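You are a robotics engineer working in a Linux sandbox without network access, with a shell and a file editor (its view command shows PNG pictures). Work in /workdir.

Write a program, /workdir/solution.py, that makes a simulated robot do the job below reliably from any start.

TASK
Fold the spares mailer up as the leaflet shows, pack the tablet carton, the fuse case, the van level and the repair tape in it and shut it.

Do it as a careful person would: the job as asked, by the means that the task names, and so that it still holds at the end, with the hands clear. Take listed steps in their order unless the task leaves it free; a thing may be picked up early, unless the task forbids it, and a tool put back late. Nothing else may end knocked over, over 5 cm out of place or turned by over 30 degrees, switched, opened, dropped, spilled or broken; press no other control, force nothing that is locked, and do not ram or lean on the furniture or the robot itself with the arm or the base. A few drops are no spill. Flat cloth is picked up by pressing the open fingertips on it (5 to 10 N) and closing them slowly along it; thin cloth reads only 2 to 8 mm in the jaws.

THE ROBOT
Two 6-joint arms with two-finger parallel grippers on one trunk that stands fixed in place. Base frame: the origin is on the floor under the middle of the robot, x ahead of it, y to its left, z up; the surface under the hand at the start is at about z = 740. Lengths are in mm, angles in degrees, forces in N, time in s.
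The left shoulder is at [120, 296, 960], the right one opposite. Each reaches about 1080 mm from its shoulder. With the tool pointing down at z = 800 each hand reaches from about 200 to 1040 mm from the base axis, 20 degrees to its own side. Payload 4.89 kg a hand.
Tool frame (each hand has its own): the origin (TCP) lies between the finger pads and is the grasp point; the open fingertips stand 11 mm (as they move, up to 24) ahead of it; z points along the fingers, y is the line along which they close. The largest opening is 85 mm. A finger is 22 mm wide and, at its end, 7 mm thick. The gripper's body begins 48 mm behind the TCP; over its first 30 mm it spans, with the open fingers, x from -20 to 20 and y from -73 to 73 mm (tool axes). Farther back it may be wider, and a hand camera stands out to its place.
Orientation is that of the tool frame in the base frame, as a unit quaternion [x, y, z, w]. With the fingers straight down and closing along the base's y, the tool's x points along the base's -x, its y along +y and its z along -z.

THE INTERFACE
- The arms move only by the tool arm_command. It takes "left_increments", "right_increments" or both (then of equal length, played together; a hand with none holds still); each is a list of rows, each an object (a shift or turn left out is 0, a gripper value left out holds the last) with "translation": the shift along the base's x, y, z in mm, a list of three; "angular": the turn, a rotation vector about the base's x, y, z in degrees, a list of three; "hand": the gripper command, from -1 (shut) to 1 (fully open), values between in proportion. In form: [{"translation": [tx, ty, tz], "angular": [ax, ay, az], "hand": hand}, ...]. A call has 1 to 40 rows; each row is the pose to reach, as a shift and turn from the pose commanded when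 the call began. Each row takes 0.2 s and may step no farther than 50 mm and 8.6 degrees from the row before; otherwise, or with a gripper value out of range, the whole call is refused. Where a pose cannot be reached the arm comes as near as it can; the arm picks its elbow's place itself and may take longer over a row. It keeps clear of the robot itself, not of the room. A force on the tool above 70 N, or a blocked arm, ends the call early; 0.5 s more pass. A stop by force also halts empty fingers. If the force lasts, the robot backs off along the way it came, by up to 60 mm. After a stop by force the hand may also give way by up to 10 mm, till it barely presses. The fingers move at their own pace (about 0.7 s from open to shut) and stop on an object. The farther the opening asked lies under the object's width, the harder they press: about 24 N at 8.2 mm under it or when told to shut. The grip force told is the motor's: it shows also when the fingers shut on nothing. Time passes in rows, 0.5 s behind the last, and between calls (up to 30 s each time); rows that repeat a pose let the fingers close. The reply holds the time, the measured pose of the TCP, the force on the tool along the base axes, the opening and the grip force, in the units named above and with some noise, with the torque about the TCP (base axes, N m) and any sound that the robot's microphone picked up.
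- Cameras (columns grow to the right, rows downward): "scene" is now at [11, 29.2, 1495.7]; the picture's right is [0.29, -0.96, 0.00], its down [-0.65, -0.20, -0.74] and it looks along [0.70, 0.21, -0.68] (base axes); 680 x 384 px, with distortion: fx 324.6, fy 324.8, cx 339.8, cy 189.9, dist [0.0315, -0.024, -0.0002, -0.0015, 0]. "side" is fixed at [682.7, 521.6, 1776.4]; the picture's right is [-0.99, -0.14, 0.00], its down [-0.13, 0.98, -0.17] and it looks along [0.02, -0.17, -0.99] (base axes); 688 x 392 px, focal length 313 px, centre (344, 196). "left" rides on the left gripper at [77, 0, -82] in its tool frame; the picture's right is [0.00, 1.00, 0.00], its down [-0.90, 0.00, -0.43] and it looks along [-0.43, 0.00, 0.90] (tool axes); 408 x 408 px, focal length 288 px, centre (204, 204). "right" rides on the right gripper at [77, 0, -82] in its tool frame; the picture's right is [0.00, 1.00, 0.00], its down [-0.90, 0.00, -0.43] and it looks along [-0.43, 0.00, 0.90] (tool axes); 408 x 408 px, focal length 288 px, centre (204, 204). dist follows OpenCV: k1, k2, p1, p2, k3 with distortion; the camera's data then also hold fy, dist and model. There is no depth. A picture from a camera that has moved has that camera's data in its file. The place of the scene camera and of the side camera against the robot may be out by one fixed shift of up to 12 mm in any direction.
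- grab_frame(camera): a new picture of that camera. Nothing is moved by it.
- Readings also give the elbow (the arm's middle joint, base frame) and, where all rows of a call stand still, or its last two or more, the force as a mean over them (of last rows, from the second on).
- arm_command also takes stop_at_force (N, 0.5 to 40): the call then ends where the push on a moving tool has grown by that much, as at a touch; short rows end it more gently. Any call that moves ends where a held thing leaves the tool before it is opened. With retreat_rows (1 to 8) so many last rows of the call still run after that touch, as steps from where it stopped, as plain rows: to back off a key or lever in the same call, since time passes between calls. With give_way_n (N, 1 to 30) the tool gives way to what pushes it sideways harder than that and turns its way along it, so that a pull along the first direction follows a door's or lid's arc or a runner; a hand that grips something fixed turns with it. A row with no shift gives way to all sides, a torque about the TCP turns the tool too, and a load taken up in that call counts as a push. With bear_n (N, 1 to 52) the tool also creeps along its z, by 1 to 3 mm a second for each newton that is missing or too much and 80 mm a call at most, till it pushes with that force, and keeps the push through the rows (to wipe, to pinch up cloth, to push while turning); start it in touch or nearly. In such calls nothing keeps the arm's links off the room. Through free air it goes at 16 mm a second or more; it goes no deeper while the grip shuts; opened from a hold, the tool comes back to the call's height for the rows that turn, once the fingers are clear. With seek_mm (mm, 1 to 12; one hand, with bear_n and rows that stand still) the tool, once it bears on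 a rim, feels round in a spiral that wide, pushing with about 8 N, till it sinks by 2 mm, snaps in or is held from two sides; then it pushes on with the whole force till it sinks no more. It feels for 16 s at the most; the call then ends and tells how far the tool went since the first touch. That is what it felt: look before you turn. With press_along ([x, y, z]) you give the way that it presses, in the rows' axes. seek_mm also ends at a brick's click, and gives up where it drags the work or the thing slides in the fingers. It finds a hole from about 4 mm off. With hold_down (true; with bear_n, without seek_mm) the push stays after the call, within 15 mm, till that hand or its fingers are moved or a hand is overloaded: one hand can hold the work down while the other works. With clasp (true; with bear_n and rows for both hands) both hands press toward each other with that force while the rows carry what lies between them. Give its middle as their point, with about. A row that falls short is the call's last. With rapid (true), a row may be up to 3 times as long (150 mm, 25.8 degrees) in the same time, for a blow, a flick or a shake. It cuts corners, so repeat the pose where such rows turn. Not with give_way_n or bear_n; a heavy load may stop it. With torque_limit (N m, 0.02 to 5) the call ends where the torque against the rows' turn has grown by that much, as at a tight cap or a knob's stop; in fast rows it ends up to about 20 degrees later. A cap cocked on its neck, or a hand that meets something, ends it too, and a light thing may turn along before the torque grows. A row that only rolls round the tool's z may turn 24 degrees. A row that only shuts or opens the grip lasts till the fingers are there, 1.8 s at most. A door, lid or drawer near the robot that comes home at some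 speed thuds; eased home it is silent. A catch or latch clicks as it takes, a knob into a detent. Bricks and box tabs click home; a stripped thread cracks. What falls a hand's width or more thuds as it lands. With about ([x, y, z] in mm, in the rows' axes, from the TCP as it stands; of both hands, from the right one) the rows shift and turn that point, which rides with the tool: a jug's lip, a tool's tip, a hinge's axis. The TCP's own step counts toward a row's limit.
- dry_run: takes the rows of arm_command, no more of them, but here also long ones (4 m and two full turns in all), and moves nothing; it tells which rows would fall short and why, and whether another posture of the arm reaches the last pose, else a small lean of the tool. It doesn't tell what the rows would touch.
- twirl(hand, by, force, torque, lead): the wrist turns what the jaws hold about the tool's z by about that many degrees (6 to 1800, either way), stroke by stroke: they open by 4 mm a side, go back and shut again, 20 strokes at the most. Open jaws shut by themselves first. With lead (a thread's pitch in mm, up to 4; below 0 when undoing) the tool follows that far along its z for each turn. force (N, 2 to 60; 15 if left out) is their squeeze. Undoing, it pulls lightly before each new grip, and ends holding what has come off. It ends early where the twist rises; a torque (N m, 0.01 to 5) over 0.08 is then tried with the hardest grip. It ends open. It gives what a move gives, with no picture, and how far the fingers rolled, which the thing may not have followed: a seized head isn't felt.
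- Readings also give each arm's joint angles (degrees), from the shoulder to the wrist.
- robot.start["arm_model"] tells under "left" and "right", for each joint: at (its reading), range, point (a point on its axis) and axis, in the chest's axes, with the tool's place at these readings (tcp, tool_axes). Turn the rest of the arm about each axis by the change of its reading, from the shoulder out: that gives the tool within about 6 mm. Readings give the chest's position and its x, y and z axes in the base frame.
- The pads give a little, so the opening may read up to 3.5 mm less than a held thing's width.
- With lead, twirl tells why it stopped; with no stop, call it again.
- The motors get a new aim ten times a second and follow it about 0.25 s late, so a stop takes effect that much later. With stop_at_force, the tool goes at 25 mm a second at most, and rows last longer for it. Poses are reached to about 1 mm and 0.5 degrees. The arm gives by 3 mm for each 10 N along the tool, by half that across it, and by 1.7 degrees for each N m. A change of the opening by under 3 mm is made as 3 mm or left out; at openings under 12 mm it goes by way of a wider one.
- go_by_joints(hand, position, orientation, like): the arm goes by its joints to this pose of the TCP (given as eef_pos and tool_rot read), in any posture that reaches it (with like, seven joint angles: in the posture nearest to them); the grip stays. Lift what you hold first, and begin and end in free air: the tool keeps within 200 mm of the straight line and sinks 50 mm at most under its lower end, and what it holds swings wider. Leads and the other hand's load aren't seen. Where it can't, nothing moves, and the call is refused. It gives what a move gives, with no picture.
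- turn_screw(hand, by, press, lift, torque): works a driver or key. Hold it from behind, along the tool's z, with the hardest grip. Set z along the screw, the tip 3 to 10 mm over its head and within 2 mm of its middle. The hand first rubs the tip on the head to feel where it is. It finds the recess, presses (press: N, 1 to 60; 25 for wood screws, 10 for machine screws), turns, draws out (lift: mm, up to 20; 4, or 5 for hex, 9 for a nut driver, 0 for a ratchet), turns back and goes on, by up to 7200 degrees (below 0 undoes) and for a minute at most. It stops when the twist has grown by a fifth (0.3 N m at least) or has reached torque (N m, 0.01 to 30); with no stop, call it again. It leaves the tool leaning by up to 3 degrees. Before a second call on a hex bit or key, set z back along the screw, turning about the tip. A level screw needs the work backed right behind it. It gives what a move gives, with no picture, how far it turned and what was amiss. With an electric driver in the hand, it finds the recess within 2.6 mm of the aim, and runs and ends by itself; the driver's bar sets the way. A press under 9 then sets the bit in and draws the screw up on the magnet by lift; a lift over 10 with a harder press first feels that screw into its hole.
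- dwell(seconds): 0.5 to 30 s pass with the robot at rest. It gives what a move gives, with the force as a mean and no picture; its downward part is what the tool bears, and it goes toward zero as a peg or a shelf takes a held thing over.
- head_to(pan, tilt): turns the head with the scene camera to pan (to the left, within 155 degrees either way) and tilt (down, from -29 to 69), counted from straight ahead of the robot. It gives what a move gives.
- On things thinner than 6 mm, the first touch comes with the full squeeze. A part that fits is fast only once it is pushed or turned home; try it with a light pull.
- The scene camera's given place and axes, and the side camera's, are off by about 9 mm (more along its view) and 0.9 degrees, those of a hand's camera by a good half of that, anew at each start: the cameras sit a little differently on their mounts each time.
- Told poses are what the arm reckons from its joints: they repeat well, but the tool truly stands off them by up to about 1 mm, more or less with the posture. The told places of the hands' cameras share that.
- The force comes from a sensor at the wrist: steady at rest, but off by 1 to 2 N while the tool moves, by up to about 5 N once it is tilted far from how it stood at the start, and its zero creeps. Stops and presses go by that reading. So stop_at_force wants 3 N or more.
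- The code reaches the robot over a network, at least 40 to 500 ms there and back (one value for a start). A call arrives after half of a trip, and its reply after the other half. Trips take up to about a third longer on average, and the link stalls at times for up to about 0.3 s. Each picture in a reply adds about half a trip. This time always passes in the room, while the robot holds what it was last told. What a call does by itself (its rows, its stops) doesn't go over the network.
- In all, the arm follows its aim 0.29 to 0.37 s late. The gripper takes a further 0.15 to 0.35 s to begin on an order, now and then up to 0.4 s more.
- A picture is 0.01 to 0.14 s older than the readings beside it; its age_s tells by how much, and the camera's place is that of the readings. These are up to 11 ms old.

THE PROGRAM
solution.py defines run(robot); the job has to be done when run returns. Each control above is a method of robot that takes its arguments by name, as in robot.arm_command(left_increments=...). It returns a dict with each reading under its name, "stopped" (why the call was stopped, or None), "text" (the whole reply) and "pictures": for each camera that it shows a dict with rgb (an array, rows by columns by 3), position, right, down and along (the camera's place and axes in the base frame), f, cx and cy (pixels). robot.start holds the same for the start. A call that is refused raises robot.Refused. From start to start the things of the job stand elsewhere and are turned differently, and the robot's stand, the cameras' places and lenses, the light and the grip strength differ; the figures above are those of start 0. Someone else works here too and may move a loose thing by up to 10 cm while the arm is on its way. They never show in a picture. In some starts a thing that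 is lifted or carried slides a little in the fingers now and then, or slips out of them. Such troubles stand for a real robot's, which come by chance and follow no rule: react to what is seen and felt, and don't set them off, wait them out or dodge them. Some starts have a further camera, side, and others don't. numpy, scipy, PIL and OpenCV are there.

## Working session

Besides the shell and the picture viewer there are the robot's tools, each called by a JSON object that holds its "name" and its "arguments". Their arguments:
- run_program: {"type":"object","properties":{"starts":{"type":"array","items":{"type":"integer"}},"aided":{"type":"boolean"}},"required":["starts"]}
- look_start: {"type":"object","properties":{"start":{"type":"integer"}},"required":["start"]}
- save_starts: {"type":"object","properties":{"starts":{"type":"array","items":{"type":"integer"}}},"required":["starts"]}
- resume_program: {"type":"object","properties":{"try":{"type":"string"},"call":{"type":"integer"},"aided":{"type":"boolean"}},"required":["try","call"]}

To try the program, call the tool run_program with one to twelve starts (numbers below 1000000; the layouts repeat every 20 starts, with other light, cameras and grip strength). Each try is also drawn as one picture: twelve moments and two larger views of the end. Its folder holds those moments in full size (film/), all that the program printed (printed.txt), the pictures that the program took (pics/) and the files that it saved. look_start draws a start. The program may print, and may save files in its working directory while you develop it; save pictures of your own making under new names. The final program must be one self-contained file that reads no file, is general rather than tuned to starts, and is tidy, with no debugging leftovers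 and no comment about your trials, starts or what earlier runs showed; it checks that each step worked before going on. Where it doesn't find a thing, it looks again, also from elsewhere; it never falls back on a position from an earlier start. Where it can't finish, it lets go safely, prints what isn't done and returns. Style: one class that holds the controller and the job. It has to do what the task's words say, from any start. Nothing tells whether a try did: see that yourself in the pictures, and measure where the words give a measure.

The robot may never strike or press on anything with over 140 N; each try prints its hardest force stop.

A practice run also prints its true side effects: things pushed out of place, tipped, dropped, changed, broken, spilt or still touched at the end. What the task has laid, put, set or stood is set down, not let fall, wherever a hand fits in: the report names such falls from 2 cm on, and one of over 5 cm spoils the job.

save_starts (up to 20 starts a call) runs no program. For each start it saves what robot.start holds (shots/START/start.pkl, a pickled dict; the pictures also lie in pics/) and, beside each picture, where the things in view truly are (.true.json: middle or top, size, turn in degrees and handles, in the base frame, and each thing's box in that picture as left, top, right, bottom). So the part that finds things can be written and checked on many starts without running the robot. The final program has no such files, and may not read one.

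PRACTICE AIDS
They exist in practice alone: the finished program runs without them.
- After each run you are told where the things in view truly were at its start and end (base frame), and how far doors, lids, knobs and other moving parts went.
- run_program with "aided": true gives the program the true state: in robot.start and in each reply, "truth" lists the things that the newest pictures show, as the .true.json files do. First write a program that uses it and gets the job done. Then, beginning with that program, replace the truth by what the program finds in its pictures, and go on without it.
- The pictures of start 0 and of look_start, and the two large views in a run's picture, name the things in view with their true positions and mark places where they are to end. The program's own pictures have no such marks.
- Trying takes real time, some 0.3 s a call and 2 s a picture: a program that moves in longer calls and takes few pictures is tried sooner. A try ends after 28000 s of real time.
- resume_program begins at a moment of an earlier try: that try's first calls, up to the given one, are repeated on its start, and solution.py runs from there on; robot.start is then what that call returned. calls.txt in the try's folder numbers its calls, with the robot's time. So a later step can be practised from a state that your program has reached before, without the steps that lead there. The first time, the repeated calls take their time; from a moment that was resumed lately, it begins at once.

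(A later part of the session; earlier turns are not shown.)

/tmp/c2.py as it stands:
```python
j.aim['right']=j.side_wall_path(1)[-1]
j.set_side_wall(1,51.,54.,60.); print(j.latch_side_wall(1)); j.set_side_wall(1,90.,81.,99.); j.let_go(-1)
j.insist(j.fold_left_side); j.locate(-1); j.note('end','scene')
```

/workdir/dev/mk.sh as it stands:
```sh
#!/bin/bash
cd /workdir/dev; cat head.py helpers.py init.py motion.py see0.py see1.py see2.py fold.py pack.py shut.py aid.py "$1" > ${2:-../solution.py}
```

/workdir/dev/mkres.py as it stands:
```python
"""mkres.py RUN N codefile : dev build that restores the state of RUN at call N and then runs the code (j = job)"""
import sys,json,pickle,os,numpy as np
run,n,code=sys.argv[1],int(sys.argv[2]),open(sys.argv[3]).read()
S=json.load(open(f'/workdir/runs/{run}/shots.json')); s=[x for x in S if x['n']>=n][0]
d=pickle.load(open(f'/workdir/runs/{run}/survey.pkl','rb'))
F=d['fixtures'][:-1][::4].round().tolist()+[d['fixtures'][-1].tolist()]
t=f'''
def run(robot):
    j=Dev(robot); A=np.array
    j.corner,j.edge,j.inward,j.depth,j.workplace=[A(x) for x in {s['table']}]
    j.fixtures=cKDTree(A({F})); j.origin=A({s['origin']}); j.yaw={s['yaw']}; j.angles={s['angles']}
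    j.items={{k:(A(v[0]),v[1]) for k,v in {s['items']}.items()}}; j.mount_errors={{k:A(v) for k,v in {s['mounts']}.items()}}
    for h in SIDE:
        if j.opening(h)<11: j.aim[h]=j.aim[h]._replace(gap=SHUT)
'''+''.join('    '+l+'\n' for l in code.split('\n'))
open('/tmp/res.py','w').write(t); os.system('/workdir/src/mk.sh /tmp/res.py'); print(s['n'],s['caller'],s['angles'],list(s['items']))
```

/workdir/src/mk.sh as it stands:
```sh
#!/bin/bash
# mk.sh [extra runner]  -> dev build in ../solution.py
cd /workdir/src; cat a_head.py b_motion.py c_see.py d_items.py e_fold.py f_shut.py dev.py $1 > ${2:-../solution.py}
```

{"name": "resume_program", "arguments": {"try": "034_start127", "call": 195, "aided": true}}

```text
start 127: the program ran to its end; ended at 531 s after 37 calls; force stops 0; side effects: none; picture: runs/042_start127/film.png
truly, at the start (base frame, mm): spares mailer middle [748.0, 360.0, 741.0], turned -116.0 degrees; tablet carton middle [1058.0, 505.0, 749.0], turned 104.0 degrees; spares mailer inside top [751.0, 358.0, 743.0], turned -116.0 degrees; fuse case middle [946.0, 470.0, 749.0], turned 47.0 degrees; van level middle [572.0, 169.0, 748.0], turned 68.0 degrees; repair tape middle [718.0, 73.0, 749.0], turned 24.0 degrees; spares mailer right inner wall middle [664.0, 187.0, 741.0], turned to 0.0 degrees (shut 90.0, open 0.0); spares mailer left front ear middle [725.0, 504.0, 741.0], turned to -0.0 degrees (shut 90.0, open 0.0); spares mailer front wall middle [671.0, 397.0, 741.0], turned to 0.0 degrees (shut 90.0, open 0.0); spares mailer right wall top middle [678.0, 216.0, 741.0], turned to 0.0 degrees (shut 90.0, open 0.0); spares mailer right outer wall middle [692.0, 245.0, 741.0], turned to -0.0 degrees (shut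 90.0, open 0.0); spares mailer right front ear middle [620.0, 289.0, 741.0], turned to -0.0 degrees (shut 90.0, open 0.0); spares mailer right back ear middle [771.0, 215.0, 741.0], turned to 0.0 degrees (shut 90.0, open 0.0); spares mailer left outer wall middle [804.0, 474.0, 741.0], turned to -0.0 degrees (shut 90.0, open 0.0); spares mailer left wall top middle [818.0, 503.0, 741.0], turned to 0.0 degrees (shut 90.0, open 0.0); spares mailer left inner wall middle [832.0, 532.0, 741.0], turned to 0.0 degrees (shut 90.0, open 0.0)
truly, at the end (base frame, mm): spares mailer middle [499.0, 46.0, 741.0], turned -91.0 degrees; tablet carton middle [682.0, 281.0, 749.0], turned 165.0 degrees; spares mailer inside top [503.0, 46.0, 743.0], turned -91.0 degrees; fuse case middle [681.0, -181.0, 749.0], turned -44.0 degrees; van level middle [792.0, -119.0, 748.0], turned 22.0 degrees; repair tape middle [780.0, -230.0, 749.0], turned 0.0 degrees; spares mailer left lid wing middle [558.0, 153.0, 855.0], turned to 0.4 degrees (shut 90.0, open 0.0); spares mailer right lid wing middle [555.0, -63.0, 855.0], turned to 0.4 degrees (shut 90.0, open 0.0); spares mailer tuck flap middle [557.0, 45.0, 935.0], turned to 0.2 degrees (shut 90.0, open 0.0); spares mailer left wall top middle [500.0, 141.0, 800.0], turned to 81.5 degrees (shut 90.0, open 0.0); spares mailer right wall top middle [498.0, -49.0, 800.0], turned to 82.2 degrees (shut 90.0, open 0.0); spares mailer left front ear middle [468.0, 141.0, 770.0], turned to 89.5 degrees (shut 90.0, open 0.0); spares mailer right front ear middle [466.0, -49.0, 770.0], turned to 89.5 degrees (shut 90.0, open 0.0); spares mailer lid middle [557.0, 45.0, 854.0], turned to -0.2 degrees (shut 90.0, open 0.0); spares mailer left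 inner wall middle [500.0, 137.0, 772.0], turned to 97.7 degrees (shut 90.0, open 0.0); spares mailer left outer wall middle [500.0, 144.0, 771.0], turned to 89.6 degrees (shut 90.0, open 0.0)
truly, parts that move: spares mailer right inner wall turns from 90 (shut) to 0 (open) degrees: 0 at the start, 0 to 109.7 on the way, 97.1 at the end; spares mailer left front ear turns from 90 (shut) to 0 (open) degrees: -0 at the start, -0 to 94.9 on the way, 89.5 at the end; spares mailer front wall turns from 90 (shut) to 0 (open) degrees: 0 at the start, 0 to 89.1 on the way, 89.1 at the end; spares mailer right wall top turns from 90 (shut) to 0 (open) degrees: 0 at the start, 0 to 91.9 on the way, 82.2 at the end; spares mailer right outer wall turns from 90 (shut) to 0 (open) degrees: -0 at the start, -0 to 90.3 on the way, 89.6 at the end; spares mailer right front ear turns from 90 (shut) to 0 (open) degrees: -0 at the start, -0 to 89.8 on the way, 89.5 at the end; spares mailer right back ear turns from 90 (shut) to 0 (open) degrees: 0 at the start, 0 to 90.7 on the way, 89.5 at the end; spares mailer left outer wall turns from 90 (shut) to 0 (open) degrees: -0 at the start, -0 to 90 on the way, 89.6 at the end
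```

```bash
cd /workdir; cat $(ls -d runs/* | tail -1)/log.txt | cut -c1-220; grep -n "latch_side\|TEXT" runs/032_start102/log.txt; sed -n 185,191p runs/032_start102/calls.txt
```

```text
   STOP 2 stopped in row 11 (right hand): the held thing left the tool; the commanded pose is now the measured one steps/latch_side_wall
   TEXT 4 heard: click, click steps/latch_side_wall
5 t460 latch_side_wall[1] off [-1.  -0.4] 0.6 tilt 0 riw=98 row=90 rwt=82  | L [ 0. -3.  1.] 2.6 R [1. 3. 3.] 9.2
True
11 t470 track l True 0.24 moved 1 off [ 0.3 -1. ] -0.6 tilt 0 
14 t483 wait[4] off [0.3 0. ] -0.6 tilt 0 lbe=159  | L [-1.  0. -0.] 0.0 R [-0.  0.  4.] 9.2
18 t490 track l True 0.22 moved 1 off [-0.5 -1.2] -0.3 tilt 0 
      crease left back ear 96.0 true None
   STOP 24 stopped in row 3 (left hand): the held thing left the tool; the commanded pose is now the measured one steps/latch_side_wall
   TEXT 26 heard: click, click steps/latch_side_wall
27 t514 latch_side_wall[-1] off [-0.5 -1.2] -0.3 tilt 0 liw=99 low=90 lwt=81  | L [-4.  1. 15.] 9.2 R [ 1.  1. -0.] 9.2
36 t529 track l True 0.30 moved 0 off [-0.7 -1. ] -0.3 tilt 0 
37 t529 end off [-0.7 -1. ] -0.3 tilt 0   | L [ 0.  0. -1.] 85.1 R [-0. -0. -0.] 85.1
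49:   TEXT 197 heard: click, click latch_side_wall/roll_side_wall
50:198 t432 latch_side_wall[1] off [-0.8  0.9] -0.1 tilt 0 lfe=94  | L [-1. -2.  6.] 3.1 R [2. 1. 4.] 9.6
55:   TEXT 218 heard: click, click latch_side_wall/roll_side_wall
56:219 t485 latch_side_wall[-1] off [-1. -2.] -0.3 tilt 0   | L [-2. -3. 10.] 9.6 R [1. 4. 7.] 9.6
185 402.2 s arm_command
186 406.9 s dwell
187 407.1 s grab_frame
188 410.3 s arm_command
189 412.4 s arm_command
190 413.4 s arm_command
191 413.7 s grab_frame
```

```bash
cd /workdir/dev; python3 mkres.py 032_start102 195 /tmp/c2.py | cut -c1-100
```

```text
198 ['note', 'f', 'roll_side_wall', 'fold_right_side', 'insist', 'fold'] {'base': 0.0, 'front': 86.0
```

{"name": "resume_program", "arguments": {"try": "032_start102", "call": 195, "aided": true}}

```text
start 102: the program ran to its end; ended at 503 s after 35 calls; force stops 0; side effects: none; picture: runs/043_start102/film.png
truly, at the start (base frame, mm): spares mailer middle [722.0, 390.0, 741.0], turned -141.0 degrees; tablet carton middle [1099.0, 363.0, 749.0], turned -91.0 degrees; spares mailer inside top [724.0, 387.0, 743.0], turned -141.0 degrees; fuse case middle [1061.0, 462.0, 749.0], turned 27.0 degrees; van level middle [583.0, 65.0, 748.0], turned 17.0 degrees; repair tape middle [775.0, 46.0, 749.0], turned -178.0 degrees; spares mailer right front ear middle [576.0, 379.0, 741.0], turned to -0.0 degrees (shut 90.0, open 0.0); spares mailer front wall middle [668.0, 456.0, 741.0], turned to 0.0 degrees (shut 90.0, open 0.0); spares mailer right wall top middle [598.0, 288.0, 741.0], turned to 0.0 degrees (shut 90.0, open 0.0); spares mailer right inner wall middle [574.0, 268.0, 741.0], turned to 0.0 degrees (shut 90.0, open 0.0); spares mailer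 right outer wall middle [623.0, 309.0, 741.0], turned to -0.0 degrees (shut 90.0, open 0.0); spares mailer right lid wing middle [746.0, 189.0, 741.0], turned to 0.0 degrees (shut 90.0, open 0.0); spares mailer right back ear middle [683.0, 249.0, 741.0], turned to 0.0 degrees (shut 90.0, open 0.0); spares mailer left front ear middle [761.0, 531.0, 741.0], turned to -0.0 degrees (shut 90.0, open 0.0)
truly, at the end (base frame, mm): spares mailer middle [484.0, 71.0, 741.0], turned -90.0 degrees; tablet carton middle [674.0, 298.0, 749.0], turned -17.0 degrees; spares mailer inside top [488.0, 71.0, 743.0], turned -90.0 degrees; fuse case middle [781.0, 240.0, 749.0], turned -14.0 degrees; van level middle [744.0, -169.0, 748.0], turned 20.0 degrees; repair tape middle [674.0, -259.0, 749.0], turned 175.0 degrees; spares mailer right lid wing middle [542.0, -37.0, 855.0], turned to 1.0 degrees (shut 90.0, open 0.0); spares mailer left lid wing middle [542.0, 179.0, 855.0], turned to 0.3 degrees (shut 90.0, open 0.0); spares mailer tuck flap middle [543.0, 71.0, 935.0], turned to 0.2 degrees (shut 90.0, open 0.0); spares mailer right wall top middle [485.0, -24.0, 800.0], turned to 82.4 degrees (shut 90.0, open 0.0); spares mailer left wall top middle [484.0, 166.0, 800.0], turned to 82.6 degrees (shut 90.0, open 0.0); spares mailer right front ear middle [453.0, -24.0, 770.0], turned to 89.5 degrees (shut 90.0, open 0.0); spares mailer left front ear middle [452.0, 166.0, 770.0], turned to 89.5 degrees (shut 90.0, open 0.0); spares mailer lid middle [542.0, 71.0, 854.0], turned to -0.1 degrees (shut 90.0, open 0.0); spares mailer right inner wall middle [485.0, -21.0, 772.0], turned to 96.8 degrees (shut 90.0, open 0.0); spares mailer right outer wall middle [485.0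, -28.0, 771.0], turned to 89.6 degrees (shut 90.0, open 0.0)
truly, parts that move: spares mailer right front ear turns from 90 (shut) to 0 (open) degrees: -0 at the start, -6.7 to 163.6 on the way, 89.5 at the end; spares mailer front wall turns from 90 (shut) to 0 (open) degrees: 0 at the start, 0 to 139.6 on the way, 89.1 at the end; spares mailer right wall top turns from 90 (shut) to 0 (open) degrees: 0 at the start, 0 to 90.8 on the way, 82.4 at the end; spares mailer right inner wall turns from 90 (shut) to 0 (open) degrees: 0 at the start, 0 to 108.9 on the way, 96.8 at the end; spares mailer right outer wall turns from 90 (shut) to 0 (open) degrees: -0 at the start, -0 to 90.3 on the way, 89.6 at the end; spares mailer right lid wing turns from 90 (shut) to 0 (open) degrees: 0 at the start, 0 to 1.1 on the way, 1 at the end; spares mailer right back ear turns from 90 (shut) to 0 (open) degrees: 0 at the start, 0 to 157.8 on the way, 89.5 at the end; spares mailer left front ear turns from 90 (shut) to 0 (open) degrees: -0 at the start, -6.7 to 161.5 on the way, 89.5 at the end
```

```bash
cd /workdir; cat $(ls -d runs/* | tail -1)/log.txt | cut -c1-220; grep -n "" runs/034_start121/log.txt | sed -n 8,40p | cut -c1-170
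```

```text
   TEXT 3 heard: click, click steps/latch_side_wall
4 t435 latch_side_wall[1] off [-0.8  0.9] -0.1 tilt 0 riw=98 row=90 rwt=83 lfe=94  | L [ 1. -2.  4.] 3.1 R [3. 5. 3.] 9.3
True
10 t445 track l True 0.21 moved 2 off [ 1.2 -0.6] -0.2 tilt 0 
13 t457 wait[4] off [1.2 0.4] -0.2 tilt 0 lbe=157 lfe=94  | L [-1.  1. -0.] 0.0 R [3. 1. 3.] 9.6
17 t465 track l True 0.20 moved 1 off [ 0.7 -1.1] -0.0 tilt 0 
      crease left back ear 98.0 true None
   TEXT 24 heard: click, click steps/latch_side_wall
25 t488 latch_side_wall[-1] off [-0.3 -2.1] 1.0 tilt 0 liw=98 low=90 lwt=83  | L [ 2. -3. -0.] 9.6 R [0. 2. 7.] 9.3
34 t502 track l True 0.29 moved 4 off [ 0.2 -0.9] -0.0 tilt 0 
35 t502 end off [ 0.2 -0.9] -0.0 tilt 0   | L [ 0.  0. -1.] 85.2 R [ 0. -0. -1.] 85.2
8:56 t103 sight vl True [-1.8  1.3] 1
9:61 t115 sight vl True [ 0.6 -0. ] 0
10:64 t123 pick['van level', 'right']   | L [-1.  1.  1.] 85.2 R [ 1. -0. -1.] 44.0
11:68 t134 set_down['van level', 'right', 20]   | L [-1.  0.  0.] 85.2 R [ 0. -0. -0.] 64.0
12:72 t143 sight rt True [-0.7  0.7] -27
13:77 t156 sight rt True [1.  1.9] 63
14:80 t164 pick['repair tape', 'right']   | L [-1.  0. -0.] 85.2 R [ 0. -0. -1.] 49.2
15:   MOVED 80 van level [48. 38.  0.]
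16:   STOP 81 stopped in row 8 (right hand): the held thing left the tool; the commanded pose is now the measured one haul/set_aside
17:82 t168 set_down['repair tape', 'right', 20]   | L [-1.  1. -0.] 85.2 R [ 0.  0. -0.] 46.8
18:Trying again: the repair tape slipped out.
19:88 t182 sight rt True [-0.2  0.1] -13
20:93 t194 sight rt True [0.6 0.8] 32
21:96 t202 pick['repair tape', 'right']   | L [-0.  0.  0.] 85.2 R [ 1. -1. -1.] 48.8
22:100 t212 set_down['repair tape', 'right', 20]   | L [-0.  0. -0.] 85.2 R [ 1. -0.  0.] 69.6
23:101 t215 slide[]   | L [0. 0. 0.] 85.2 R [ 0. -0. -0.] 69.6
24:104 t220 track l True 0.31 moved 1 off [1.1 0.9] 0.6 tilt 0 
25:109 t236 slide[]   | L [2. 1. 2.] 0.0 R [ 0. -0.  0.] 69.6
26:112 t241 track l True 0.30 moved 20 off [ 2.6 -0.5] 0.1 tilt 0 
27:117 t253 slide[]   | L [2. 1. 2.] 0.0 R [ 0. -1.  1.] 69.6
28:120 t258 track l True 0.29 moved 3 off [ 2.1 -0.8] 0.6 tilt 0 
29:123 t269 pinch['left', 'front wall']   | L [ 1. -0.  2.] 3.2 R [ 0. -0.  0.] 69.6
30:128 t300 wait[16] off [3. 3.] 0.0 tilt 1 lfe=-7 rfe=-7  | L [-3. -3. -1.] 2.8 R [1. 0. 0.] 69.6
31:130 t306 fetch_blank[] off [3. 1.] 0.0 tilt 1   | L [1. 0. 1.] 2.8 R [0. 0. 0.] 69.6
32:133 t311 track r True 0.20 moved 3 off [ 0.5 -0.2] -0.6 tilt 1 
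33:136 t324 wait[4] off [ 0.5 -0.2] -0.6 tilt 1 rfe=162  | L [-0.  1.  1.] 2.8 R [ 1. -1.  2.] 0.0
34:140 t332 track r True 0.21 moved 1 off [ 1.3 -0.3] -0.7 tilt 1 rfe=96
35:      crease right front ear 80.0 true 95.5
36:147 t350 sight fc True [-2.   0.1] 0
37:151 t358 sight fc True [-4.1 -3.1] 1
38:154 t365 pick['fuse case', 'left']   | L [2. 1. 3.] 44.0 R [ 0. -0.  0.] 84.8
39:158 t376 set_down['fuse case', 'left', 20]   | L [1. 0. 2.] 64.0 R [ 1. -0.  1.] 84.8
40:162 t385 sight tc True [0.3 0.9] 0
```

```bash
cd /workdir/src; ./mk.sh; python3 -m pyflakes ../solution.py 2>&1 | head
```

```text
python3.13: No module named pyflakes
```

{"name": "run_program", "arguments": {"starts": [142,143,144,146,147,149,150,151,152,153,154,159], "aided": true}}

```text
start 142: the program ran to its end; ended at 910 s after 419 calls; force stops 1, the hardest at 85 N; side effects: none; picture: runs/044_start142/film.png
truly, at the start (base frame, mm): spares mailer middle [722.0, 390.0, 741.0], turned -141.0 degrees; tablet carton middle [1099.0, 363.0, 749.0], turned -91.0 degrees; spares mailer inside top [724.0, 387.0, 743.0], turned -141.0 degrees; fuse case middle [1061.0, 462.0, 749.0], turned 27.0 degrees; van level middle [583.0, 65.0, 748.0], turned 17.0 degrees; repair tape middle [775.0, 46.0, 749.0], turned -178.0 degrees; spares mailer front wall middle [668.0, 456.0, 741.0], turned to 0.0 degrees (shut 90.0, open 0.0); spares mailer right front ear middle [576.0, 379.0, 741.0], turned to -0.0 degrees (shut 90.0, open 0.0); spares mailer left front ear middle [761.0, 531.0, 741.0], turned to -0.0 degrees (shut 90.0, open 0.0); spares mailer right outer wall middle [623.0, 309.0, 741.0], turned to -0.0 degrees (shut 90.0, open 0.0); spares mailer right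 wall top middle [598.0, 288.0, 741.0], turned to 0.0 degrees (shut 90.0, open 0.0); spares mailer left outer wall middle [821.0, 471.0, 741.0], turned to -0.0 degrees (shut 90.0, open 0.0); spares mailer right inner wall middle [574.0, 268.0, 741.0], turned to 0.0 degrees (shut 90.0, open 0.0); spares mailer left wall top middle [846.0, 491.0, 741.0], turned to 0.0 degrees (shut 90.0, open 0.0); spares mailer back wall middle [776.0, 324.0, 741.0], turned to -0.0 degrees (shut 90.0, open 0.0); spares mailer right back ear middle [683.0, 249.0, 741.0], turned to 0.0 degrees (shut 90.0, open 0.0)
truly, at the end (base frame, mm): spares mailer middle [506.0, 32.0, 741.0], turned -88.0 degrees; tablet carton middle [510.0, 66.0, 752.0], turned 2.0 degrees; spares mailer inside top [510.0, 32.0, 743.0], turned -88.0 degrees; fuse case middle [515.0, 1.0, 752.0], turned 2.0 degrees; van level middle [514.0, 66.0, 770.0], turned 2.0 degrees; repair tape middle [515.0, 1.0, 770.0], turned 150.0 degrees; spares mailer right wall top middle [509.0, -63.0, 800.0], turned to 80.7 degrees (shut 90.0, open 0.0); spares mailer right front ear middle [477.0, -64.0, 770.0], turned to 89.5 degrees (shut 90.0, open 0.0); spares mailer right outer wall middle [509.0, -66.0, 771.0], turned to 89.6 degrees (shut 90.0, open 0.0); spares mailer right inner wall middle [509.0, -59.0, 772.0], turned to 98.5 degrees (shut 90.0, open 0.0); spares mailer right lid wing middle [509.0, -55.0, 776.0], turned to 90.8 degrees (shut 90.0, open 0.0); spares mailer right back ear middle [540.0, -62.0, 769.0], turned to 89.5 degrees (shut 90.0, open 0.0)
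truly, parts that move: spares mailer front wall turns from 90 (shut) to 0 (open) degrees: 0 at the start, 0 to 139.6 on the way, 89.2 at the end; spares mailer right front ear turns from 90 (shut) to 0 (open) degrees: -0 at the start, -6.7 to 162.1 on the way, 89.5 at the end; spares mailer left front ear turns from 90 (shut) to 0 (open) degrees: -0 at the start, -6.7 to 162.7 on the way, 89.5 at the end; spares mailer right outer wall turns from 90 (shut) to 0 (open) degrees: -0 at the start, -0 to 90.3 on the way, 89.6 at the end; spares mailer right wall top turns from 90 (shut) to 0 (open) degrees: 0 at the start, 0 to 91.5 on the way, 80.7 at the end; spares mailer left outer wall turns from 90 (shut) to 0 (open) degrees: -0 at the start, -0 to 89.9 on the way, 89.5 at the end; spares mailer right inner wall turns from 90 (shut) to 0 (open) degrees: 0 at the start, 0 to 109.6 on the way, 98.5 at the end; spares mailer left wall top turns from 90 (shut) to 0 (open) degrees: 0 at the start, 0 to 98.2 on the way, 83.4 at the end

start 143: the program ran to its end; ended at 827 s after 426 calls; force stops 0; side effects: none; picture: runs/044_start143/film.png
truly, at the start (base frame, mm): spares mailer middle [722.0, 257.0, 741.0], turned -96.0 degrees; tablet carton middle [1092.0, 431.0, 749.0], turned -130.0 degrees; spares mailer inside top [726.0, 257.0, 743.0], turned -96.0 degrees; fuse case middle [918.0, 428.0, 749.0], turned -116.0 degrees; van level middle [601.0, 60.0, 748.0], turned -62.0 degrees; repair tape middle [793.0, 46.0, 749.0], turned 62.0 degrees; spares mailer left front ear middle [651.0, 386.0, 741.0], turned to -0.0 degrees (shut 90.0, open 0.0); spares mailer right inner wall middle [701.0, 67.0, 741.0], turned to 0.0 degrees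 (shut 90.0, open 0.0); spares mailer left inner wall middle [742.0, 448.0, 741.0], turned to 0.0 degrees (shut 90.0, open 0.0); spares mailer right front ear middle [625.0, 147.0, 741.0], turned to -0.0 degrees (shut 90.0, open 0.0); spares mailer left wall top middle [739.0, 416.0, 741.0], turned to 0.0 degrees (shut 90.0, open 0.0); spares mailer right wall top middle [705.0, 99.0, 741.0], turned to 0.0 degrees (shut 90.0, open 0.0); spares mailer left outer wall middle [735.0, 384.0, 741.0], turned to -0.0 degrees (shut 90.0, open 0.0); spares mailer front wall middle [637.0, 266.0, 741.0], turned to 0.0 degrees (shut 90.0, open 0.0); spares mailer right outer wall middle [708.0, 131.0, 741.0], turned to -0.0 degrees (shut 90.0, open 0.0); spares mailer right back ear middle [793.0, 129.0, 741.0], turned to 0.0 degrees (shut 90.0, open 0.0)
truly, at the end (base frame, mm): spares mailer middle [486.0, 61.0, 741.0], turned -91.0 degrees; tablet carton middle [492.0, 93.0, 752.0], turned 179.0 degrees; spares mailer inside top [490.0, 61.0, 743.0], turned -91.0 degrees; fuse case middle [494.0, 28.0, 752.0], turned 179.0 degrees; van level middle [497.0, 94.0, 770.0], turned -1.0 degrees; repair tape middle [493.0, 28.0, 770.0], turned 28.0 degrees; spares mailer right wall top middle [485.0, -34.0, 800.0], turned to 81.4 degrees (shut 90.0, open 0.0); spares mailer right front ear middle [453.0, -34.0, 770.0], turned to 89.5 degrees (shut 90.0, open 0.0); spares mailer right outer wall middle [485.0, -37.0, 771.0], turned to 89.6 degrees (shut 90.0, open 0.0); spares mailer right inner wall middle [485.0, -30.0, 772.0], turned to 97.8 degrees (shut 90.0, open 0.0); spares mailer right lid wing middle [485.0, -26.0, 776.0], turned to 89.0 degrees (shut 90.0, open 0.0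); spares mailer right back ear middle [516.0, -34.0, 769.0], turned to 89.5 degrees (shut 90.0, open 0.0)
truly, parts that move: spares mailer left front ear turns from 90 (shut) to 0 (open) degrees: -0 at the start, -7.7 to 163.6 on the way, 89.5 at the end; spares mailer right inner wall turns from 90 (shut) to 0 (open) degrees: 0 at the start, 0 to 110.7 on the way, 97.8 at the end; spares mailer left inner wall turns from 90 (shut) to 0 (open) degrees: 0 at the start, 0 to 108.8 on the way, 96.4 at the end; spares mailer right front ear turns from 90 (shut) to 0 (open) degrees: -0 at the start, -7.7 to 159.4 on the way, 89.5 at the end; spares mailer left wall top turns from 90 (shut) to 0 (open) degrees: 0 at the start, 0 to 98.1 on the way, 82.8 at the end; spares mailer right wall top turns from 90 (shut) to 0 (open) degrees: 0 at the start, 0 to 93 on the way, 81.4 at the end; spares mailer left outer wall turns from 90 (shut) to 0 (open) degrees: -0 at the start, -0 to 90 on the way, 89.6 at the end; spares mailer front wall turns from 90 (shut) to 0 (open) degrees: 0 at the start, 0 to 140.1 on the way, 89.2 at the end

start 144: the program ran to its end; ended at 858 s after 413 calls; force stops 0; side effects: none; picture: runs/044_start144/film.png
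truly, at the start (base frame, mm): spares mailer middle [779.0, 151.0, 741.0], turned -173.0 degrees; tablet carton middle [1025.0, -16.0, 749.0], turned 1.0 degrees; spares mailer inside top [779.0, 147.0, 743.0], turned -173.0 degrees; fuse case middle [1059.0, 198.0, 749.0], turned 129.0 degrees; van level middle [467.0, 126.0, 748.0], turned -37.0 degrees; repair tape middle [583.0, -121.0, 749.0], turned -21.0 degrees; leaflet middle [740.0, -310.0, 873.0], turned -178.0 degrees; spares mailer right front ear middle [649.0, 220.0, 741.0], turned to -0.0 degrees (shut 90.0, open 0.0); spares mailer front wall middle [768.0, 236.0, 741.0], turned to 0.0 degrees (shut 90.0, open 0.0); spares mailer right wall top middle [620.0, 132.0, 741.0], turned to 0.0 degrees (shut 90.0, open 0.0); spares mailer right inner wall middle [588.0, 128.0, 741.0], turned to 0.0 degrees (shut 90.0, open 0.0); spares mailer right outer wall middle [652.0, 136.0, 741.0], turned to -0.0 degrees (shut 90.0, open 0.0); spares mailer tuck flap middle [810.0, -96.0, 741.0], turned to -0.0 degrees (shut 90.0, open 0.0); spares mailer right lid wing middle [692.0, -31.0, 741.0], turned to 0.0 degrees (shut 90.0, open 0.0); spares mailer lid middle [800.0, -17.0, 741.0], turned to -0.0 degrees (shut 90.0, open 0.0); spares mailer right back ear middle [670.0, 53.0, 741.0], turned to 0.0 degrees (shut 90.0, open 0.0)
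truly, at the end (base frame, mm): spares mailer middle [448.0, 74.0, 741.0], turned -91.0 degrees; tablet carton middle [455.0, 109.0, 752.0], turned -2.0 degrees; spares mailer inside top [452.0, 74.0, 743.0], turned -91.0 degrees; fuse case middle [454.0, 43.0, 752.0], turned 179.0 degrees; van level middle [456.0, 108.0, 770.0], turned 179.0 degrees; repair tape middle [455.0, 42.0, 770.0], turned -50.0 degrees; leaflet middle [740.0, -310.0, 873.0], turned -178.0 degrees; spares mailer right wall top middle [445.0, -21.0, 800.0], turned to 81.7 degrees (shut 90.0, open 0.0); spares mailer right outer wall middle [445.0, -24.0, 771.0], turned to 89.6 degrees (shut 90.0, open 0.0); spares mailer right front ear middle [414.0, -20.0, 770.0], turned to 89.5 degrees (shut 90.0, open 0.0); spares mailer right inner wall middle [446.0, -17.0, 772.0], turned to 97.5 degrees (shut 90.0, open 0.0); spares mailer right lid wing middle [446.0, -13.0, 776.0], turned to 89.9 degrees (shut 90.0, open 0.0); spares mailer right back ear middle [476.0, -21.0, 769.0], turned to 89.5 degrees (shut 90.0, open 0.0)
truly, parts that move: spares mailer right front ear turns from 90 (shut) to 0 (open) degrees: -0 at the start, -6.7 to 163.3 on the way, 89.5 at the end; spares mailer front wall turns from 90 (shut) to 0 (open) degrees: 0 at the start, 0 to 139.4 on the way, 89.2 at the end; spares mailer right wall top turns from 90 (shut) to 0 (open) degrees: 0 at the start, 0 to 90.3 on the way, 81.7 at the end; spares mailer right inner wall turns from 90 (shut) to 0 (open) degrees: 0 at the start, 0 to 108.9 on the way, 97.5 at the end; spares mailer right outer wall turns from 90 (shut) to 0 (open) degrees: -0 at the start, -0 to 90.3 on the way, 89.6 at the end; spares mailer tuck flap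 turns from 90 (shut) to 0 (open) degrees: -0 at the start, -0 to 109.1 on the way, 88.4 at the end; spares mailer right lid wing turns from 90 (shut) to 0 (open) degrees: 0 at the start, 0 to 163.6 on the way, 89.9 at the end; spares mailer lid turns from 90 (shut) to 0 (open) degrees: -0 at the start, -0.6 to 91.2 on the way, 91.2 at the end

start 146: the program ran to its end; ended at 925 s after 428 calls; force stops 0; side effects: none; picture: runs/044_start146/film.png
truly, at the start (base frame, mm): spares mailer middle [793.0, 153.0, 741.0], turned -172.0 degrees; tablet carton middle [1019.0, -23.0, 749.0], turned -120.0 degrees; spares mailer inside top [794.0, 149.0, 743.0], turned -172.0 degrees; fuse case middle [1080.0, 147.0, 749.0], turned -123.0 degrees; van level middle [421.0, -6.0, 748.0], turned -75.0 degrees; repair tape middle [610.0, -25.0, 749.0], turned 78.0 degrees; spares mailer right front ear middle [663.0, 220.0, 741.0], turned to -0.0 degrees (shut 90.0, open 0.0); spares mailer right inner wall middle [603.0, 127.0, 741.0], turned to 0.0 degrees (shut 90.0, open 0.0); spares mailer right wall top middle [635.0, 132.0, 741.0], turned to 0.0 degrees (shut 90.0, open 0.0); spares mailer right outer wall middle [667.0, 136.0, 741.0], turned to -0.0 degrees (shut 90.0, open 0.0); spares mailer front wall middle [782.0, 238.0, 741.0], turned to 0.0 degrees (shut 90.0, open 0.0); spares mailer right lid wing middle [709.0, -30.0, 741.0], turned to 0.0 degrees (shut 90.0, open 0.0); spares mailer right back ear middle [686.0, 54.0, 741.0], turned to 0.0 degrees (shut 90.0, open 0.0); spares mailer tuck flap middle [827.0, -94.0, 741.0], turned to -0.0 degrees (shut 90.0, open 0.0)
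truly, at the end (base frame, mm): spares mailer middle [511.0, 93.0, 741.0], turned -89.0 degrees; tablet carton middle [517.0, 126.0, 752.0], turned -180.0 degrees; spares mailer inside top [515.0, 93.0, 743.0], turned -89.0 degrees; fuse case middle [522.0, 62.0, 752.0], turned 1.0 degrees; van level middle [521.0, 126.0, 770.0], turned -179.0 degrees; repair tape middle [528.0, 61.0, 770.0], turned 2.0 degrees; spares mailer right wall top middle [512.0, -2.0, 800.0], turned to 80.3 degrees (shut 90.0, open 0.0); spares mailer right front ear middle [480.0, -2.0, 770.0], turned to 89.5 degrees (shut 90.0, open 0.0); spares mailer right outer wall middle [512.0, -5.0, 771.0], turned to 89.6 degrees (shut 90.0, open 0.0); spares mailer right inner wall middle [512.0, 2.0, 772.0], turned to 98.9 degrees (shut 90.0, open 0.0)
truly, parts that move: spares mailer right front ear turns from 90 (shut) to 0 (open) degrees: -0 at the start, -7.3 to 166.6 on the way, 89.5 at the end; spares mailer right inner wall turns from 90 (shut) to 0 (open) degrees: 0 at the start, 0 to 109.7 on the way, 98.9 at the end; spares mailer right wall top turns from 90 (shut) to 0 (open) degrees: 0 at the start, 0 to 91 on the way, 80.3 at the end; spares mailer right outer wall turns from 90 (shut) to 0 (open) degrees: -0 at the start, -0 to 90.3 on the way, 89.6 at the end; spares mailer front wall turns from 90 (shut) to 0 (open) degrees: 0 at the start, 0 to 139.9 on the way, 89.2 at the end; spares mailer right lid wing turns from 90 (shut) to 0 (open) degrees: 0 at the start, 0 to 159.5 on the way, 92.9 at the end; spares mailer right back ear turns from 90 (shut) to 0 (open) degrees: 0 at the start, 0 to 159.6 on the way, 89.5 at the end; spares mailer tuck flap turns from 90 (shut) to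 0 (open) degrees: -0 at the start, -0 to 108.8 on the way, 88.3 at the end

start 147: the program ran to its end; ended at 1061 s after 451 calls; force stops 0; side effects: none; picture: runs/044_start147/film.png
truly, at the start (base frame, mm): spares mailer middle [748.0, 360.0, 741.0], turned -116.0 degrees; tablet carton middle [1058.0, 505.0, 749.0], turned 104.0 degrees; spares mailer inside top [751.0, 358.0, 743.0], turned -116.0 degrees; fuse case middle [946.0, 470.0, 749.0], turned 47.0 degrees; van level middle [572.0, 169.0, 748.0], turned 68.0 degrees; repair tape middle [718.0, 73.0, 749.0], turned 24.0 degrees; spares mailer right inner wall middle [664.0, 187.0, 741.0], turned to 0.0 degrees (shut 90.0, open 0.0); spares mailer front wall middle [671.0, 397.0, 741.0], turned to 0.0 degrees (shut 90.0, open 0.0); spares mailer right front ear middle [620.0, 289.0, 741.0], turned to -0.0 degrees (shut 90.0, open 0.0); spares mailer right wall top middle [678.0, 216.0, 741.0], turned to 0.0 degrees (shut 90.0, open 0.0); spares mailer left front ear middle [725.0, 504.0, 741.0], turned to -0.0 degrees (shut 90.0, open 0.0); spares mailer right back ear middle [771.0, 215.0, 741.0], turned to 0.0 degrees (shut 90.0, open 0.0); spares mailer right outer wall middle [692.0, 245.0, 741.0], turned to -0.0 degrees (shut 90.0, open 0.0); spares mailer right lid wing middle [854.0, 188.0, 741.0], turned to 0.0 degrees (shut 90.0, open 0.0); spares mailer left outer wall middle [804.0, 474.0, 741.0], turned to -0.0 degrees (shut 90.0, open 0.0)
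truly, at the end (base frame, mm): spares mailer middle [627.0, -12.0, 741.0], turned -82.0 degrees; tablet carton middle [628.0, 22.0, 752.0], turned -172.0 degrees; spares mailer inside top [631.0, -11.0, 743.0], turned -82.0 degrees; fuse case middle [631.0, -44.0, 752.0], turned 7.0 degrees; van level middle [620.0, 21.0, 770.0], turned 8.0 degrees; repair tape middle [629.0, -44.0, 770.0], turned -6.0 degrees; spares mailer tuck flap middle [569.0, -20.0, 855.0], turned to 53.0 degrees (shut 90.0, open 0.0); spares mailer right lid wing middle [636.0, -97.0, 814.0], turned to 94.6 degrees (shut 90.0, open 0.0); spares mailer right wall top middle [639.0, -106.0, 800.0], turned to 81.1 degrees (shut 90.0, open 0.0); spares mailer right front ear middle [608.0, -110.0, 769.0], turned to 89.5 degrees (shut 90.0, open 0.0); spares mailer right outer wall middle [640.0, -109.0, 771.0], turned to 89.6 degrees (shut 90.0, open 0.0); spares mailer right inner wall middle [639.0, -102.0, 772.0], turned to 98.1 degrees (shut 90.0, open 0.0); spares mailer right back ear middle [670.0, -102.0, 769.0], turned to 89.5 degrees (shut 90.0, open 0.0); spares mailer lid middle [637.0, -10.0, 831.0], turned to 53.6 degrees (shut 90.0, open 0.0)
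truly, parts that move: spares mailer right inner wall turns from 90 (shut) to 0 (open) degrees: 0 at the start, 0 to 110.4 on the way, 98.1 at the end; spares mailer front wall turns from 90 (shut) to 0 (open) degrees: 0 at the start, 0 to 138.9 on the way, 90.8 at the end; spares mailer right front ear turns from 90 (shut) to 0 (open) degrees: -0 at the start, -6.1 to 163.1 on the way, 89.5 at the end; spares mailer right wall top turns from 90 (shut) to 0 (open) degrees: 0 at the start, 0 to 88.1 on the way, 81.1 at the end; spares mailer left front ear turns from 90 (shut) to 0 (open) degrees: -0 at the start, -6.1 to 163.8 on the way, 89.5 at the end; spares mailer right back ear turns from 90 (shut) to 0 (open) degrees: 0 at the start, 0 to 157.5 on the way, 89.5 at the end; spares mailer right outer wall turns from 90 (shut) to 0 (open) degrees: -0 at the start, -0 to 90.3 on the way, 89.6 at the end; spares mailer right lid wing turns from 90 (shut) to 0 (open) degrees: 0 at the start, 0 to 160.7 on the way, 94.6 at the end

start 149: the program ran to its end; ended at 902 s after 405 calls; force stops 0; side effects: none; picture: runs/044_start149/film.png
truly, at the start (base frame, mm): spares mailer middle [775.0, 133.0, 741.0], turned 156.0 degrees; tablet carton middle [1004.0, 180.0, 749.0], turned -24.0 degrees; spares mailer inside top [773.0, 129.0, 743.0], turned 156.0 degrees; fuse case middle [1061.0, -79.0, 749.0], turned -175.0 degrees; van level middle [503.0, 43.0, 748.0], turned 131.0 degrees; repair tape middle [486.0, -49.0, 749.0], turned 37.0 degrees; spares mailer right inner wall middle [599.0, 211.0, 741.0], turned to 0.0 degrees (shut 90.0, open 0.0); spares mailer right wall top middle [628.0, 198.0, 741.0], turned to 0.0 degrees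 (shut 90.0, open 0.0); spares mailer right front ear middle [699.0, 259.0, 741.0], turned to -0.0 degrees (shut 90.0, open 0.0); spares mailer right outer wall middle [658.0, 185.0, 741.0], turned to -0.0 degrees (shut 90.0, open 0.0); spares mailer tuck flap middle [673.0, -95.0, 741.0], turned to -0.0 degrees (shut 90.0, open 0.0); spares mailer right back ear middle [631.0, 105.0, 741.0], turned to 0.0 degrees (shut 90.0, open 0.0); spares mailer right lid wing middle [606.0, 21.0, 741.0], turned to 0.0 degrees (shut 90.0, open 0.0); spares mailer lid middle [706.0, -22.0, 741.0], turned to -0.0 degrees (shut 90.0, open 0.0); spares mailer front wall middle [809.0, 211.0, 741.0], turned to 0.0 degrees (shut 90.0, open 0.0); spares mailer left lid wing middle [804.0, -67.0, 741.0], turned to 0.0 degrees (shut 90.0, open 0.0)
truly, at the end (base frame, mm): spares mailer middle [506.0, 92.0, 741.0], turned -92.0 degrees; tablet carton middle [512.0, 127.0, 752.0], turned 178.0 degrees; spares mailer inside top [510.0, 92.0, 743.0], turned -92.0 degrees; fuse case middle [512.0, 60.0, 752.0], turned 178.0 degrees; van level middle [520.0, 125.0, 770.0], turned -3.0 degrees; repair tape middle [520.0, 59.0, 770.0], turned -17.0 degrees; spares mailer right wall top middle [502.0, -3.0, 800.0], turned to 82.1 degrees (shut 90.0, open 0.0); spares mailer right front ear middle [470.0, -2.0, 770.0], turned to 89.5 degrees (shut 90.0, open 0.0); spares mailer right outer wall middle [502.0, -7.0, 771.0], turned to 89.6 degrees (shut 90.0, open 0.0); spares mailer right inner wall middle [502.0, 0.0, 772.0], turned to 97.1 degrees (shut 90.0, open 0.0); spares mailer right lid wing middle [503.0, 6.0, 776.0], turned to 93.2 degrees (shut 90.0, open 0.0)
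truly, parts that move: spares mailer right inner wall turns from 90 (shut) to 0 (open) degrees: 0 at the start, 0 to 109 on the way, 97.1 at the end; spares mailer right wall top turns from 90 (shut) to 0 (open) degrees: 0 at the start, 0 to 96 on the way, 82.1 at the end; spares mailer right front ear turns from 90 (shut) to 0 (open) degrees: -0 at the start, -8.2 to 168.9 on the way, 89.5 at the end; spares mailer right outer wall turns from 90 (shut) to 0 (open) degrees: -0 at the start, -0 to 90.4 on the way, 89.6 at the end; spares mailer tuck flap turns from 90 (shut) to 0 (open) degrees: -0 at the start, -0 to 106.9 on the way, 88.3 at the end; spares mailer right back ear turns from 90 (shut) to 0 (open) degrees: 0 at the start, 0 to 157.3 on the way, 89.5 at the end; spares mailer right lid wing turns from 90 (shut) to 0 (open) degrees: 0 at the start, 0 to 159.4 on the way, 93.2 at the end; spares mailer lid turns from 90 (shut) to 0 (open) degrees: -0 at the start, -0.1 to 91.2 on the way, 91.2 at the end

start 150: the program ran to its end; ended at 866 s after 422 calls; force stops 0; side effects: none; picture: runs/044_start150/film.png
truly, at the start (base frame, mm): spares mailer middle [780.0, 334.0, 741.0], turned -106.0 degrees; tablet carton middle [1077.0, 454.0, 749.0], turned 84.0 degrees; spares mailer inside top [784.0, 332.0, 743.0], turned -106.0 degrees; fuse case middle [995.0, 547.0, 749.0], turned 28.0 degrees; van level middle [706.0, 51.0, 748.0], turned -101.0 degrees; repair tape middle [844.0, 96.0, 749.0], turned 54.0 degrees; spares mailer right inner wall middle [727.0, 149.0, 741.0], turned to 0.0 degrees (shut 90.0, open 0.0); spares mailer right wall top middle [736.0, 180.0, 741.0], turned to 0.0 degrees (shut 90.0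, open 0.0); spares mailer right front ear middle [666.0, 242.0, 741.0], turned to -0.0 degrees (shut 90.0, open 0.0); spares mailer left front ear middle [732.0, 472.0, 741.0], turned to -0.0 degrees (shut 90.0, open 0.0); spares mailer right outer wall middle [745.0, 211.0, 741.0], turned to -0.0 degrees (shut 90.0, open 0.0); spares mailer front wall middle [698.0, 357.0, 741.0], turned to 0.0 degrees (shut 90.0, open 0.0); spares mailer right back ear middle [828.0, 195.0, 741.0], turned to 0.0 degrees (shut 90.0, open 0.0); spares mailer left wall top middle [824.0, 487.0, 741.0], turned to 0.0 degrees (shut 90.0, open 0.0); spares mailer left outer wall middle [815.0, 456.0, 741.0], turned to -0.0 degrees (shut 90.0, open 0.0); spares mailer left inner wall middle [833.0, 518.0, 741.0], turned to 0.0 degrees (shut 90.0, open 0.0)
truly, at the end (base frame, mm): spares mailer middle [494.0, 44.0, 741.0], turned -92.0 degrees; tablet carton middle [500.0, 77.0, 752.0], turned -2.0 degrees; spares mailer inside top [498.0, 43.0, 743.0], turned -92.0 degrees; fuse case middle [501.0, 11.0, 752.0], turned -2.0 degrees; van level middle [503.0, 77.0, 770.0], turned 178.0 degrees; repair tape middle [501.0, 12.0, 770.0], turned 14.0 degrees; spares mailer right wall top middle [492.0, -52.0, 800.0], turned to 82.0 degrees (shut 90.0, open 0.0); spares mailer right front ear middle [460.0, -51.0, 770.0], turned to 89.5 degrees (shut 90.0, open 0.0); spares mailer right outer wall middle [492.0, -55.0, 771.0], turned to 89.6 degrees (shut 90.0, open 0.0); spares mailer right inner wall middle [492.0, -48.0, 772.0], turned to 97.3 degrees (shut 90.0, open 0.0); spares mailer right lid wing middle [492.0, -41.0, 776.0], turned to 95.7 degrees (shut 90.0, open 0.0); spares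 mailer right back ear middle [523.0, -52.0, 769.0], turned to 89.5 degrees (shut 90.0, open 0.0)
truly, parts that move: spares mailer right inner wall turns from 90 (shut) to 0 (open) degrees: 0 at the start, 0 to 109.7 on the way, 97.3 at the end; spares mailer right wall top turns from 90 (shut) to 0 (open) degrees: 0 at the start, 0 to 93.5 on the way, 82 at the end; spares mailer right front ear turns from 90 (shut) to 0 (open) degrees: -0 at the start, -7.3 to 162.9 on the way, 89.5 at the end; spares mailer left front ear turns from 90 (shut) to 0 (open) degrees: -0 at the start, -7.3 to 164.9 on the way, 89.5 at the end; spares mailer right outer wall turns from 90 (shut) to 0 (open) degrees: -0 at the start, -0 to 90.3 on the way, 89.6 at the end; spares mailer front wall turns from 90 (shut) to 0 (open) degrees: 0 at the start, 0 to 139.9 on the way, 89.2 at the end; spares mailer right back ear turns from 90 (shut) to 0 (open) degrees: 0 at the start, 0 to 162 on the way, 89.5 at the end; spares mailer left wall top turns from 90 (shut) to 0 (open) degrees: 0 at the start, 0 to 98.1 on the way, 83.4 at the end

start 151: the program ran to its end; ended at 859 s after 438 calls; force stops 0; side effects: none; picture: runs/044_start151/film.png
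truly, at the start (base frame, mm): spares mailer middle [743.0, 390.0, 741.0], turned -107.0 degrees; tablet carton middle [960.0, 550.0, 749.0], turned 116.0 degrees; spares mailer inside top [747.0, 389.0, 743.0], turned -107.0 degrees; fuse case middle [1102.0, 439.0, 749.0], turned -43.0 degrees; van level middle [673.0, 100.0, 748.0], turned -49.0 degrees; repair tape middle [510.0, 144.0, 749.0], turned -160.0 degrees; spares mailer front wall middle [661.0, 415.0, 741.0], turned to 0.0 degrees (shut 90.0, open 0.0); spares mailer left front ear middle [697.0, 529.0, 741.0], turned to -0.0 degrees (shut 90.0, open 0.0); spares mailer right front ear middle [628.0, 300.0, 741.0], turned to -0.0 degrees (shut 90.0, open 0.0); spares mailer left outer wall middle [780.0, 512.0, 741.0], turned to -0.0 degrees (shut 90.0, open 0.0); spares mailer left wall top middle [789.0, 543.0, 741.0], turned to 0.0 degrees (shut 90.0, open 0.0); spares mailer left inner wall middle [798.0, 574.0, 741.0], turned to 0.0 degrees (shut 90.0, open 0.0); spares mailer right outer wall middle [706.0, 268.0, 741.0], turned to -0.0 degrees (shut 90.0, open 0.0); spares mailer right wall top middle [697.0, 237.0, 741.0], turned to 0.0 degrees (shut 90.0, open 0.0); spares mailer left back ear middle [858.0, 481.0, 741.0], turned to 0.0 degrees (shut 90.0, open 0.0); spares mailer back wall middle [825.0, 366.0, 741.0], turned to -0.0 degrees (shut 90.0, open 0.0)
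truly, at the end (base frame, mm): spares mailer middle [504.0, 30.0, 741.0], turned -91.0 degrees; tablet carton middle [511.0, 61.0, 752.0], turned 179.0 degrees; spares mailer inside top [508.0, 30.0, 743.0], turned -91.0 degrees; fuse case middle [512.0, -4.0, 752.0], turned -1.0 degrees; van level middle [515.0, 62.0, 770.0], turned -1.0 degrees; repair tape middle [512.0, -4.0, 770.0], turned 136.0 degrees; spares mailer right wall top middle [503.0, -65.0, 800.0], turned to 80.3 degrees (shut 90.0, open 0.0); spares mailer right front ear middle [471.0, -65.0, 770.0], turned to 89.5 degrees (shut 90.0, open 0.0); spares mailer right outer wall middle [502.0, -69.0, 771.0], turned to 89.6 degrees (shut 90.0, open 0.0); spares mailer right inner wall middle [503.0, -62.0, 772.0], turned to 98.9 degrees (shut 90.0, open 0.0); spares mailer right lid wing middle [503.0, -57.0, 776.0], turned to 91.9 degrees (shut 90.0, open 0.0); spares mailer right back ear middle [534.0, -66.0, 769.0], turned to 89.5 degrees (shut 90.0, open 0.0)
truly, parts that move: spares mailer front wall turns from 90 (shut) to 0 (open) degrees: 0 at the start, 0 to 139.2 on the way, 89.2 at the end; spares mailer left front ear turns from 90 (shut) to 0 (open) degrees: -0 at the start, -6.7 to 163.9 on the way, 89.5 at the end; spares mailer right front ear turns from 90 (shut) to 0 (open) degrees: -0 at the start, -6.7 to 163 on the way, 89.5 at the end; spares mailer left outer wall turns from 90 (shut) to 0 (open) degrees: -0 at the start, -0 to 90 on the way, 89.6 at the end; spares mailer left wall top turns from 90 (shut) to 0 (open) degrees: 0 at the start, 0 to 98.2 on the way, 83 at the end; spares mailer left inner wall turns from 90 (shut) to 0 (open) degrees: 0 at the start, 0 to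 109.4 on the way, 96.2 at the end; spares mailer right outer wall turns from 90 (shut) to 0 (open) degrees: -0 at the start, -0 to 90.3 on the way, 89.6 at the end; spares mailer right wall top turns from 90 (shut) to 0 (open) degrees: 0 at the start, 0 to 91.6 on the way, 80.3 at the end

start 152: the program ran to its end; ended at 895 s after 416 calls; force stops 0; side effects: none; picture: runs/044_start152/film.png
truly, at the start (base frame, mm): spares mailer middle [795.0, 247.0, 741.0], turned -140.0 degrees; tablet carton middle [1072.0, 454.0, 749.0], turned 25.0 degrees; spares mailer inside top [797.0, 244.0, 743.0], turned -140.0 degrees; fuse case middle [1083.0, 255.0, 749.0], turned 1.0 degrees; van level middle [727.0, -150.0, 748.0], turned -89.0 degrees; repair tape middle [923.0, -89.0, 749.0], turned 7.0 degrees; spares mailer right front ear middle [649.0, 235.0, 741.0], turned to -0.0 degrees (shut 90.0, open 0.0); spares mailer front wall middle [740.0, 312.0, 741.0], turned to 0.0 degrees (shut 90.0, open 0.0); spares mailer right wall top middle [672.0, 144.0, 741.0], turned to 0.0 degrees (shut 90.0, open 0.0); spares mailer right inner wall middle [648.0, 124.0, 741.0], turned to 0.0 degrees (shut 90.0, open 0.0); spares mailer right outer wall middle [697.0, 165.0, 741.0], turned to -0.0 degrees (shut 90.0, open 0.0); spares mailer right back ear middle [757.0, 105.0, 741.0], turned to 0.0 degrees (shut 90.0, open 0.0); spares mailer left front ear middle [832.0, 388.0, 741.0], turned to -0.0 degrees (shut 90.0, open 0.0); spares mailer right lid wing middle [821.0, 47.0, 741.0], turned to 0.0 degrees (shut 90.0, open 0.0); spares mailer back wall middle [850.0, 181.0, 741.0], turned to -0.0 degrees (shut 90.0, open 0.0); spares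 mailer left outer wall middle [892.0, 329.0, 741.0], turned to -0.0 degrees (shut 90.0, open 0.0)
truly, at the end (base frame, mm): spares mailer middle [544.0, -59.0, 741.0], turned -90.0 degrees; tablet carton middle [550.0, -27.0, 752.0], turned 0.0 degrees; spares mailer inside top [548.0, -59.0, 743.0], turned -90.0 degrees; fuse case middle [553.0, -91.0, 752.0], turned 0.0 degrees; van level middle [554.0, -28.0, 770.0], turned -180.0 degrees; repair tape middle [552.0, -92.0, 770.0], turned -15.0 degrees; spares mailer right wall top middle [544.0, -154.0, 800.0], turned to 81.5 degrees (shut 90.0, open 0.0); spares mailer right front ear middle [512.0, -154.0, 770.0], turned to 89.5 degrees (shut 90.0, open 0.0); spares mailer right outer wall middle [544.0, -158.0, 771.0], turned to 89.6 degrees (shut 90.0, open 0.0); spares mailer right inner wall middle [544.0, -151.0, 772.0], turned to 97.7 degrees (shut 90.0, open 0.0); spares mailer right lid wing middle [545.0, -144.0, 776.0], turned to 95.9 degrees (shut 90.0, open 0.0); spares mailer right back ear middle [575.0, -154.0, 769.0], turned to 89.5 degrees (shut 90.0, open 0.0); spares mailer lid middle [544.0, -59.0, 797.0], turned to 91.2 degrees (shut 90.0, open 0.0); spares mailer front wall middle [487.0, -59.0, 770.0], turned to 89.2 degrees (shut 90.0, open 0.0); spares mailer tuck flap middle [490.0, -59.0, 769.0], turned to 88.4 degrees (shut 90.0, open 0.0); spares mailer back wall middle [600.0, -59.0, 771.0], turned to 91.2 degrees (shut 90.0, open 0.0)
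truly, parts that move: spares mailer right front ear turns from 90 (shut) to 0 (open) degrees: -0 at the start, -6.7 to 161 on the way, 89.5 at the end; spares mailer front wall turns from 90 (shut) to 0 (open) degrees: 0 at the start, 0 to 139.4 on the way, 89.2 at the end; spares mailer right wall top turns from 90 (shut) to 0 (open) degrees: 0 at the start, 0 to 90.1 on the way, 81.5 at the end; spares mailer right inner wall turns from 90 (shut) to 0 (open) degrees: 0 at the start, 0 to 109.2 on the way, 97.7 at the end; spares mailer right outer wall turns from 90 (shut) to 0 (open) degrees: -0 at the start, -0 to 90.3 on the way, 89.6 at the end; spares mailer right back ear turns from 90 (shut) to 0 (open) degrees: 0 at the start, 0 to 159.7 on the way, 89.5 at the end; spares mailer left front ear turns from 90 (shut) to 0 (open) degrees: -0 at the start, -6.7 to 163.5 on the way, 89.5 at the end; spares mailer right lid wing turns from 90 (shut) to 0 (open) degrees: 0 at the start, 0 to 164 on the way, 95.9 at the end

start 153: the program ran to its end; ended at 866 s after 398 calls; force stops 0; side effects: none; picture: runs/044_start153/film.png
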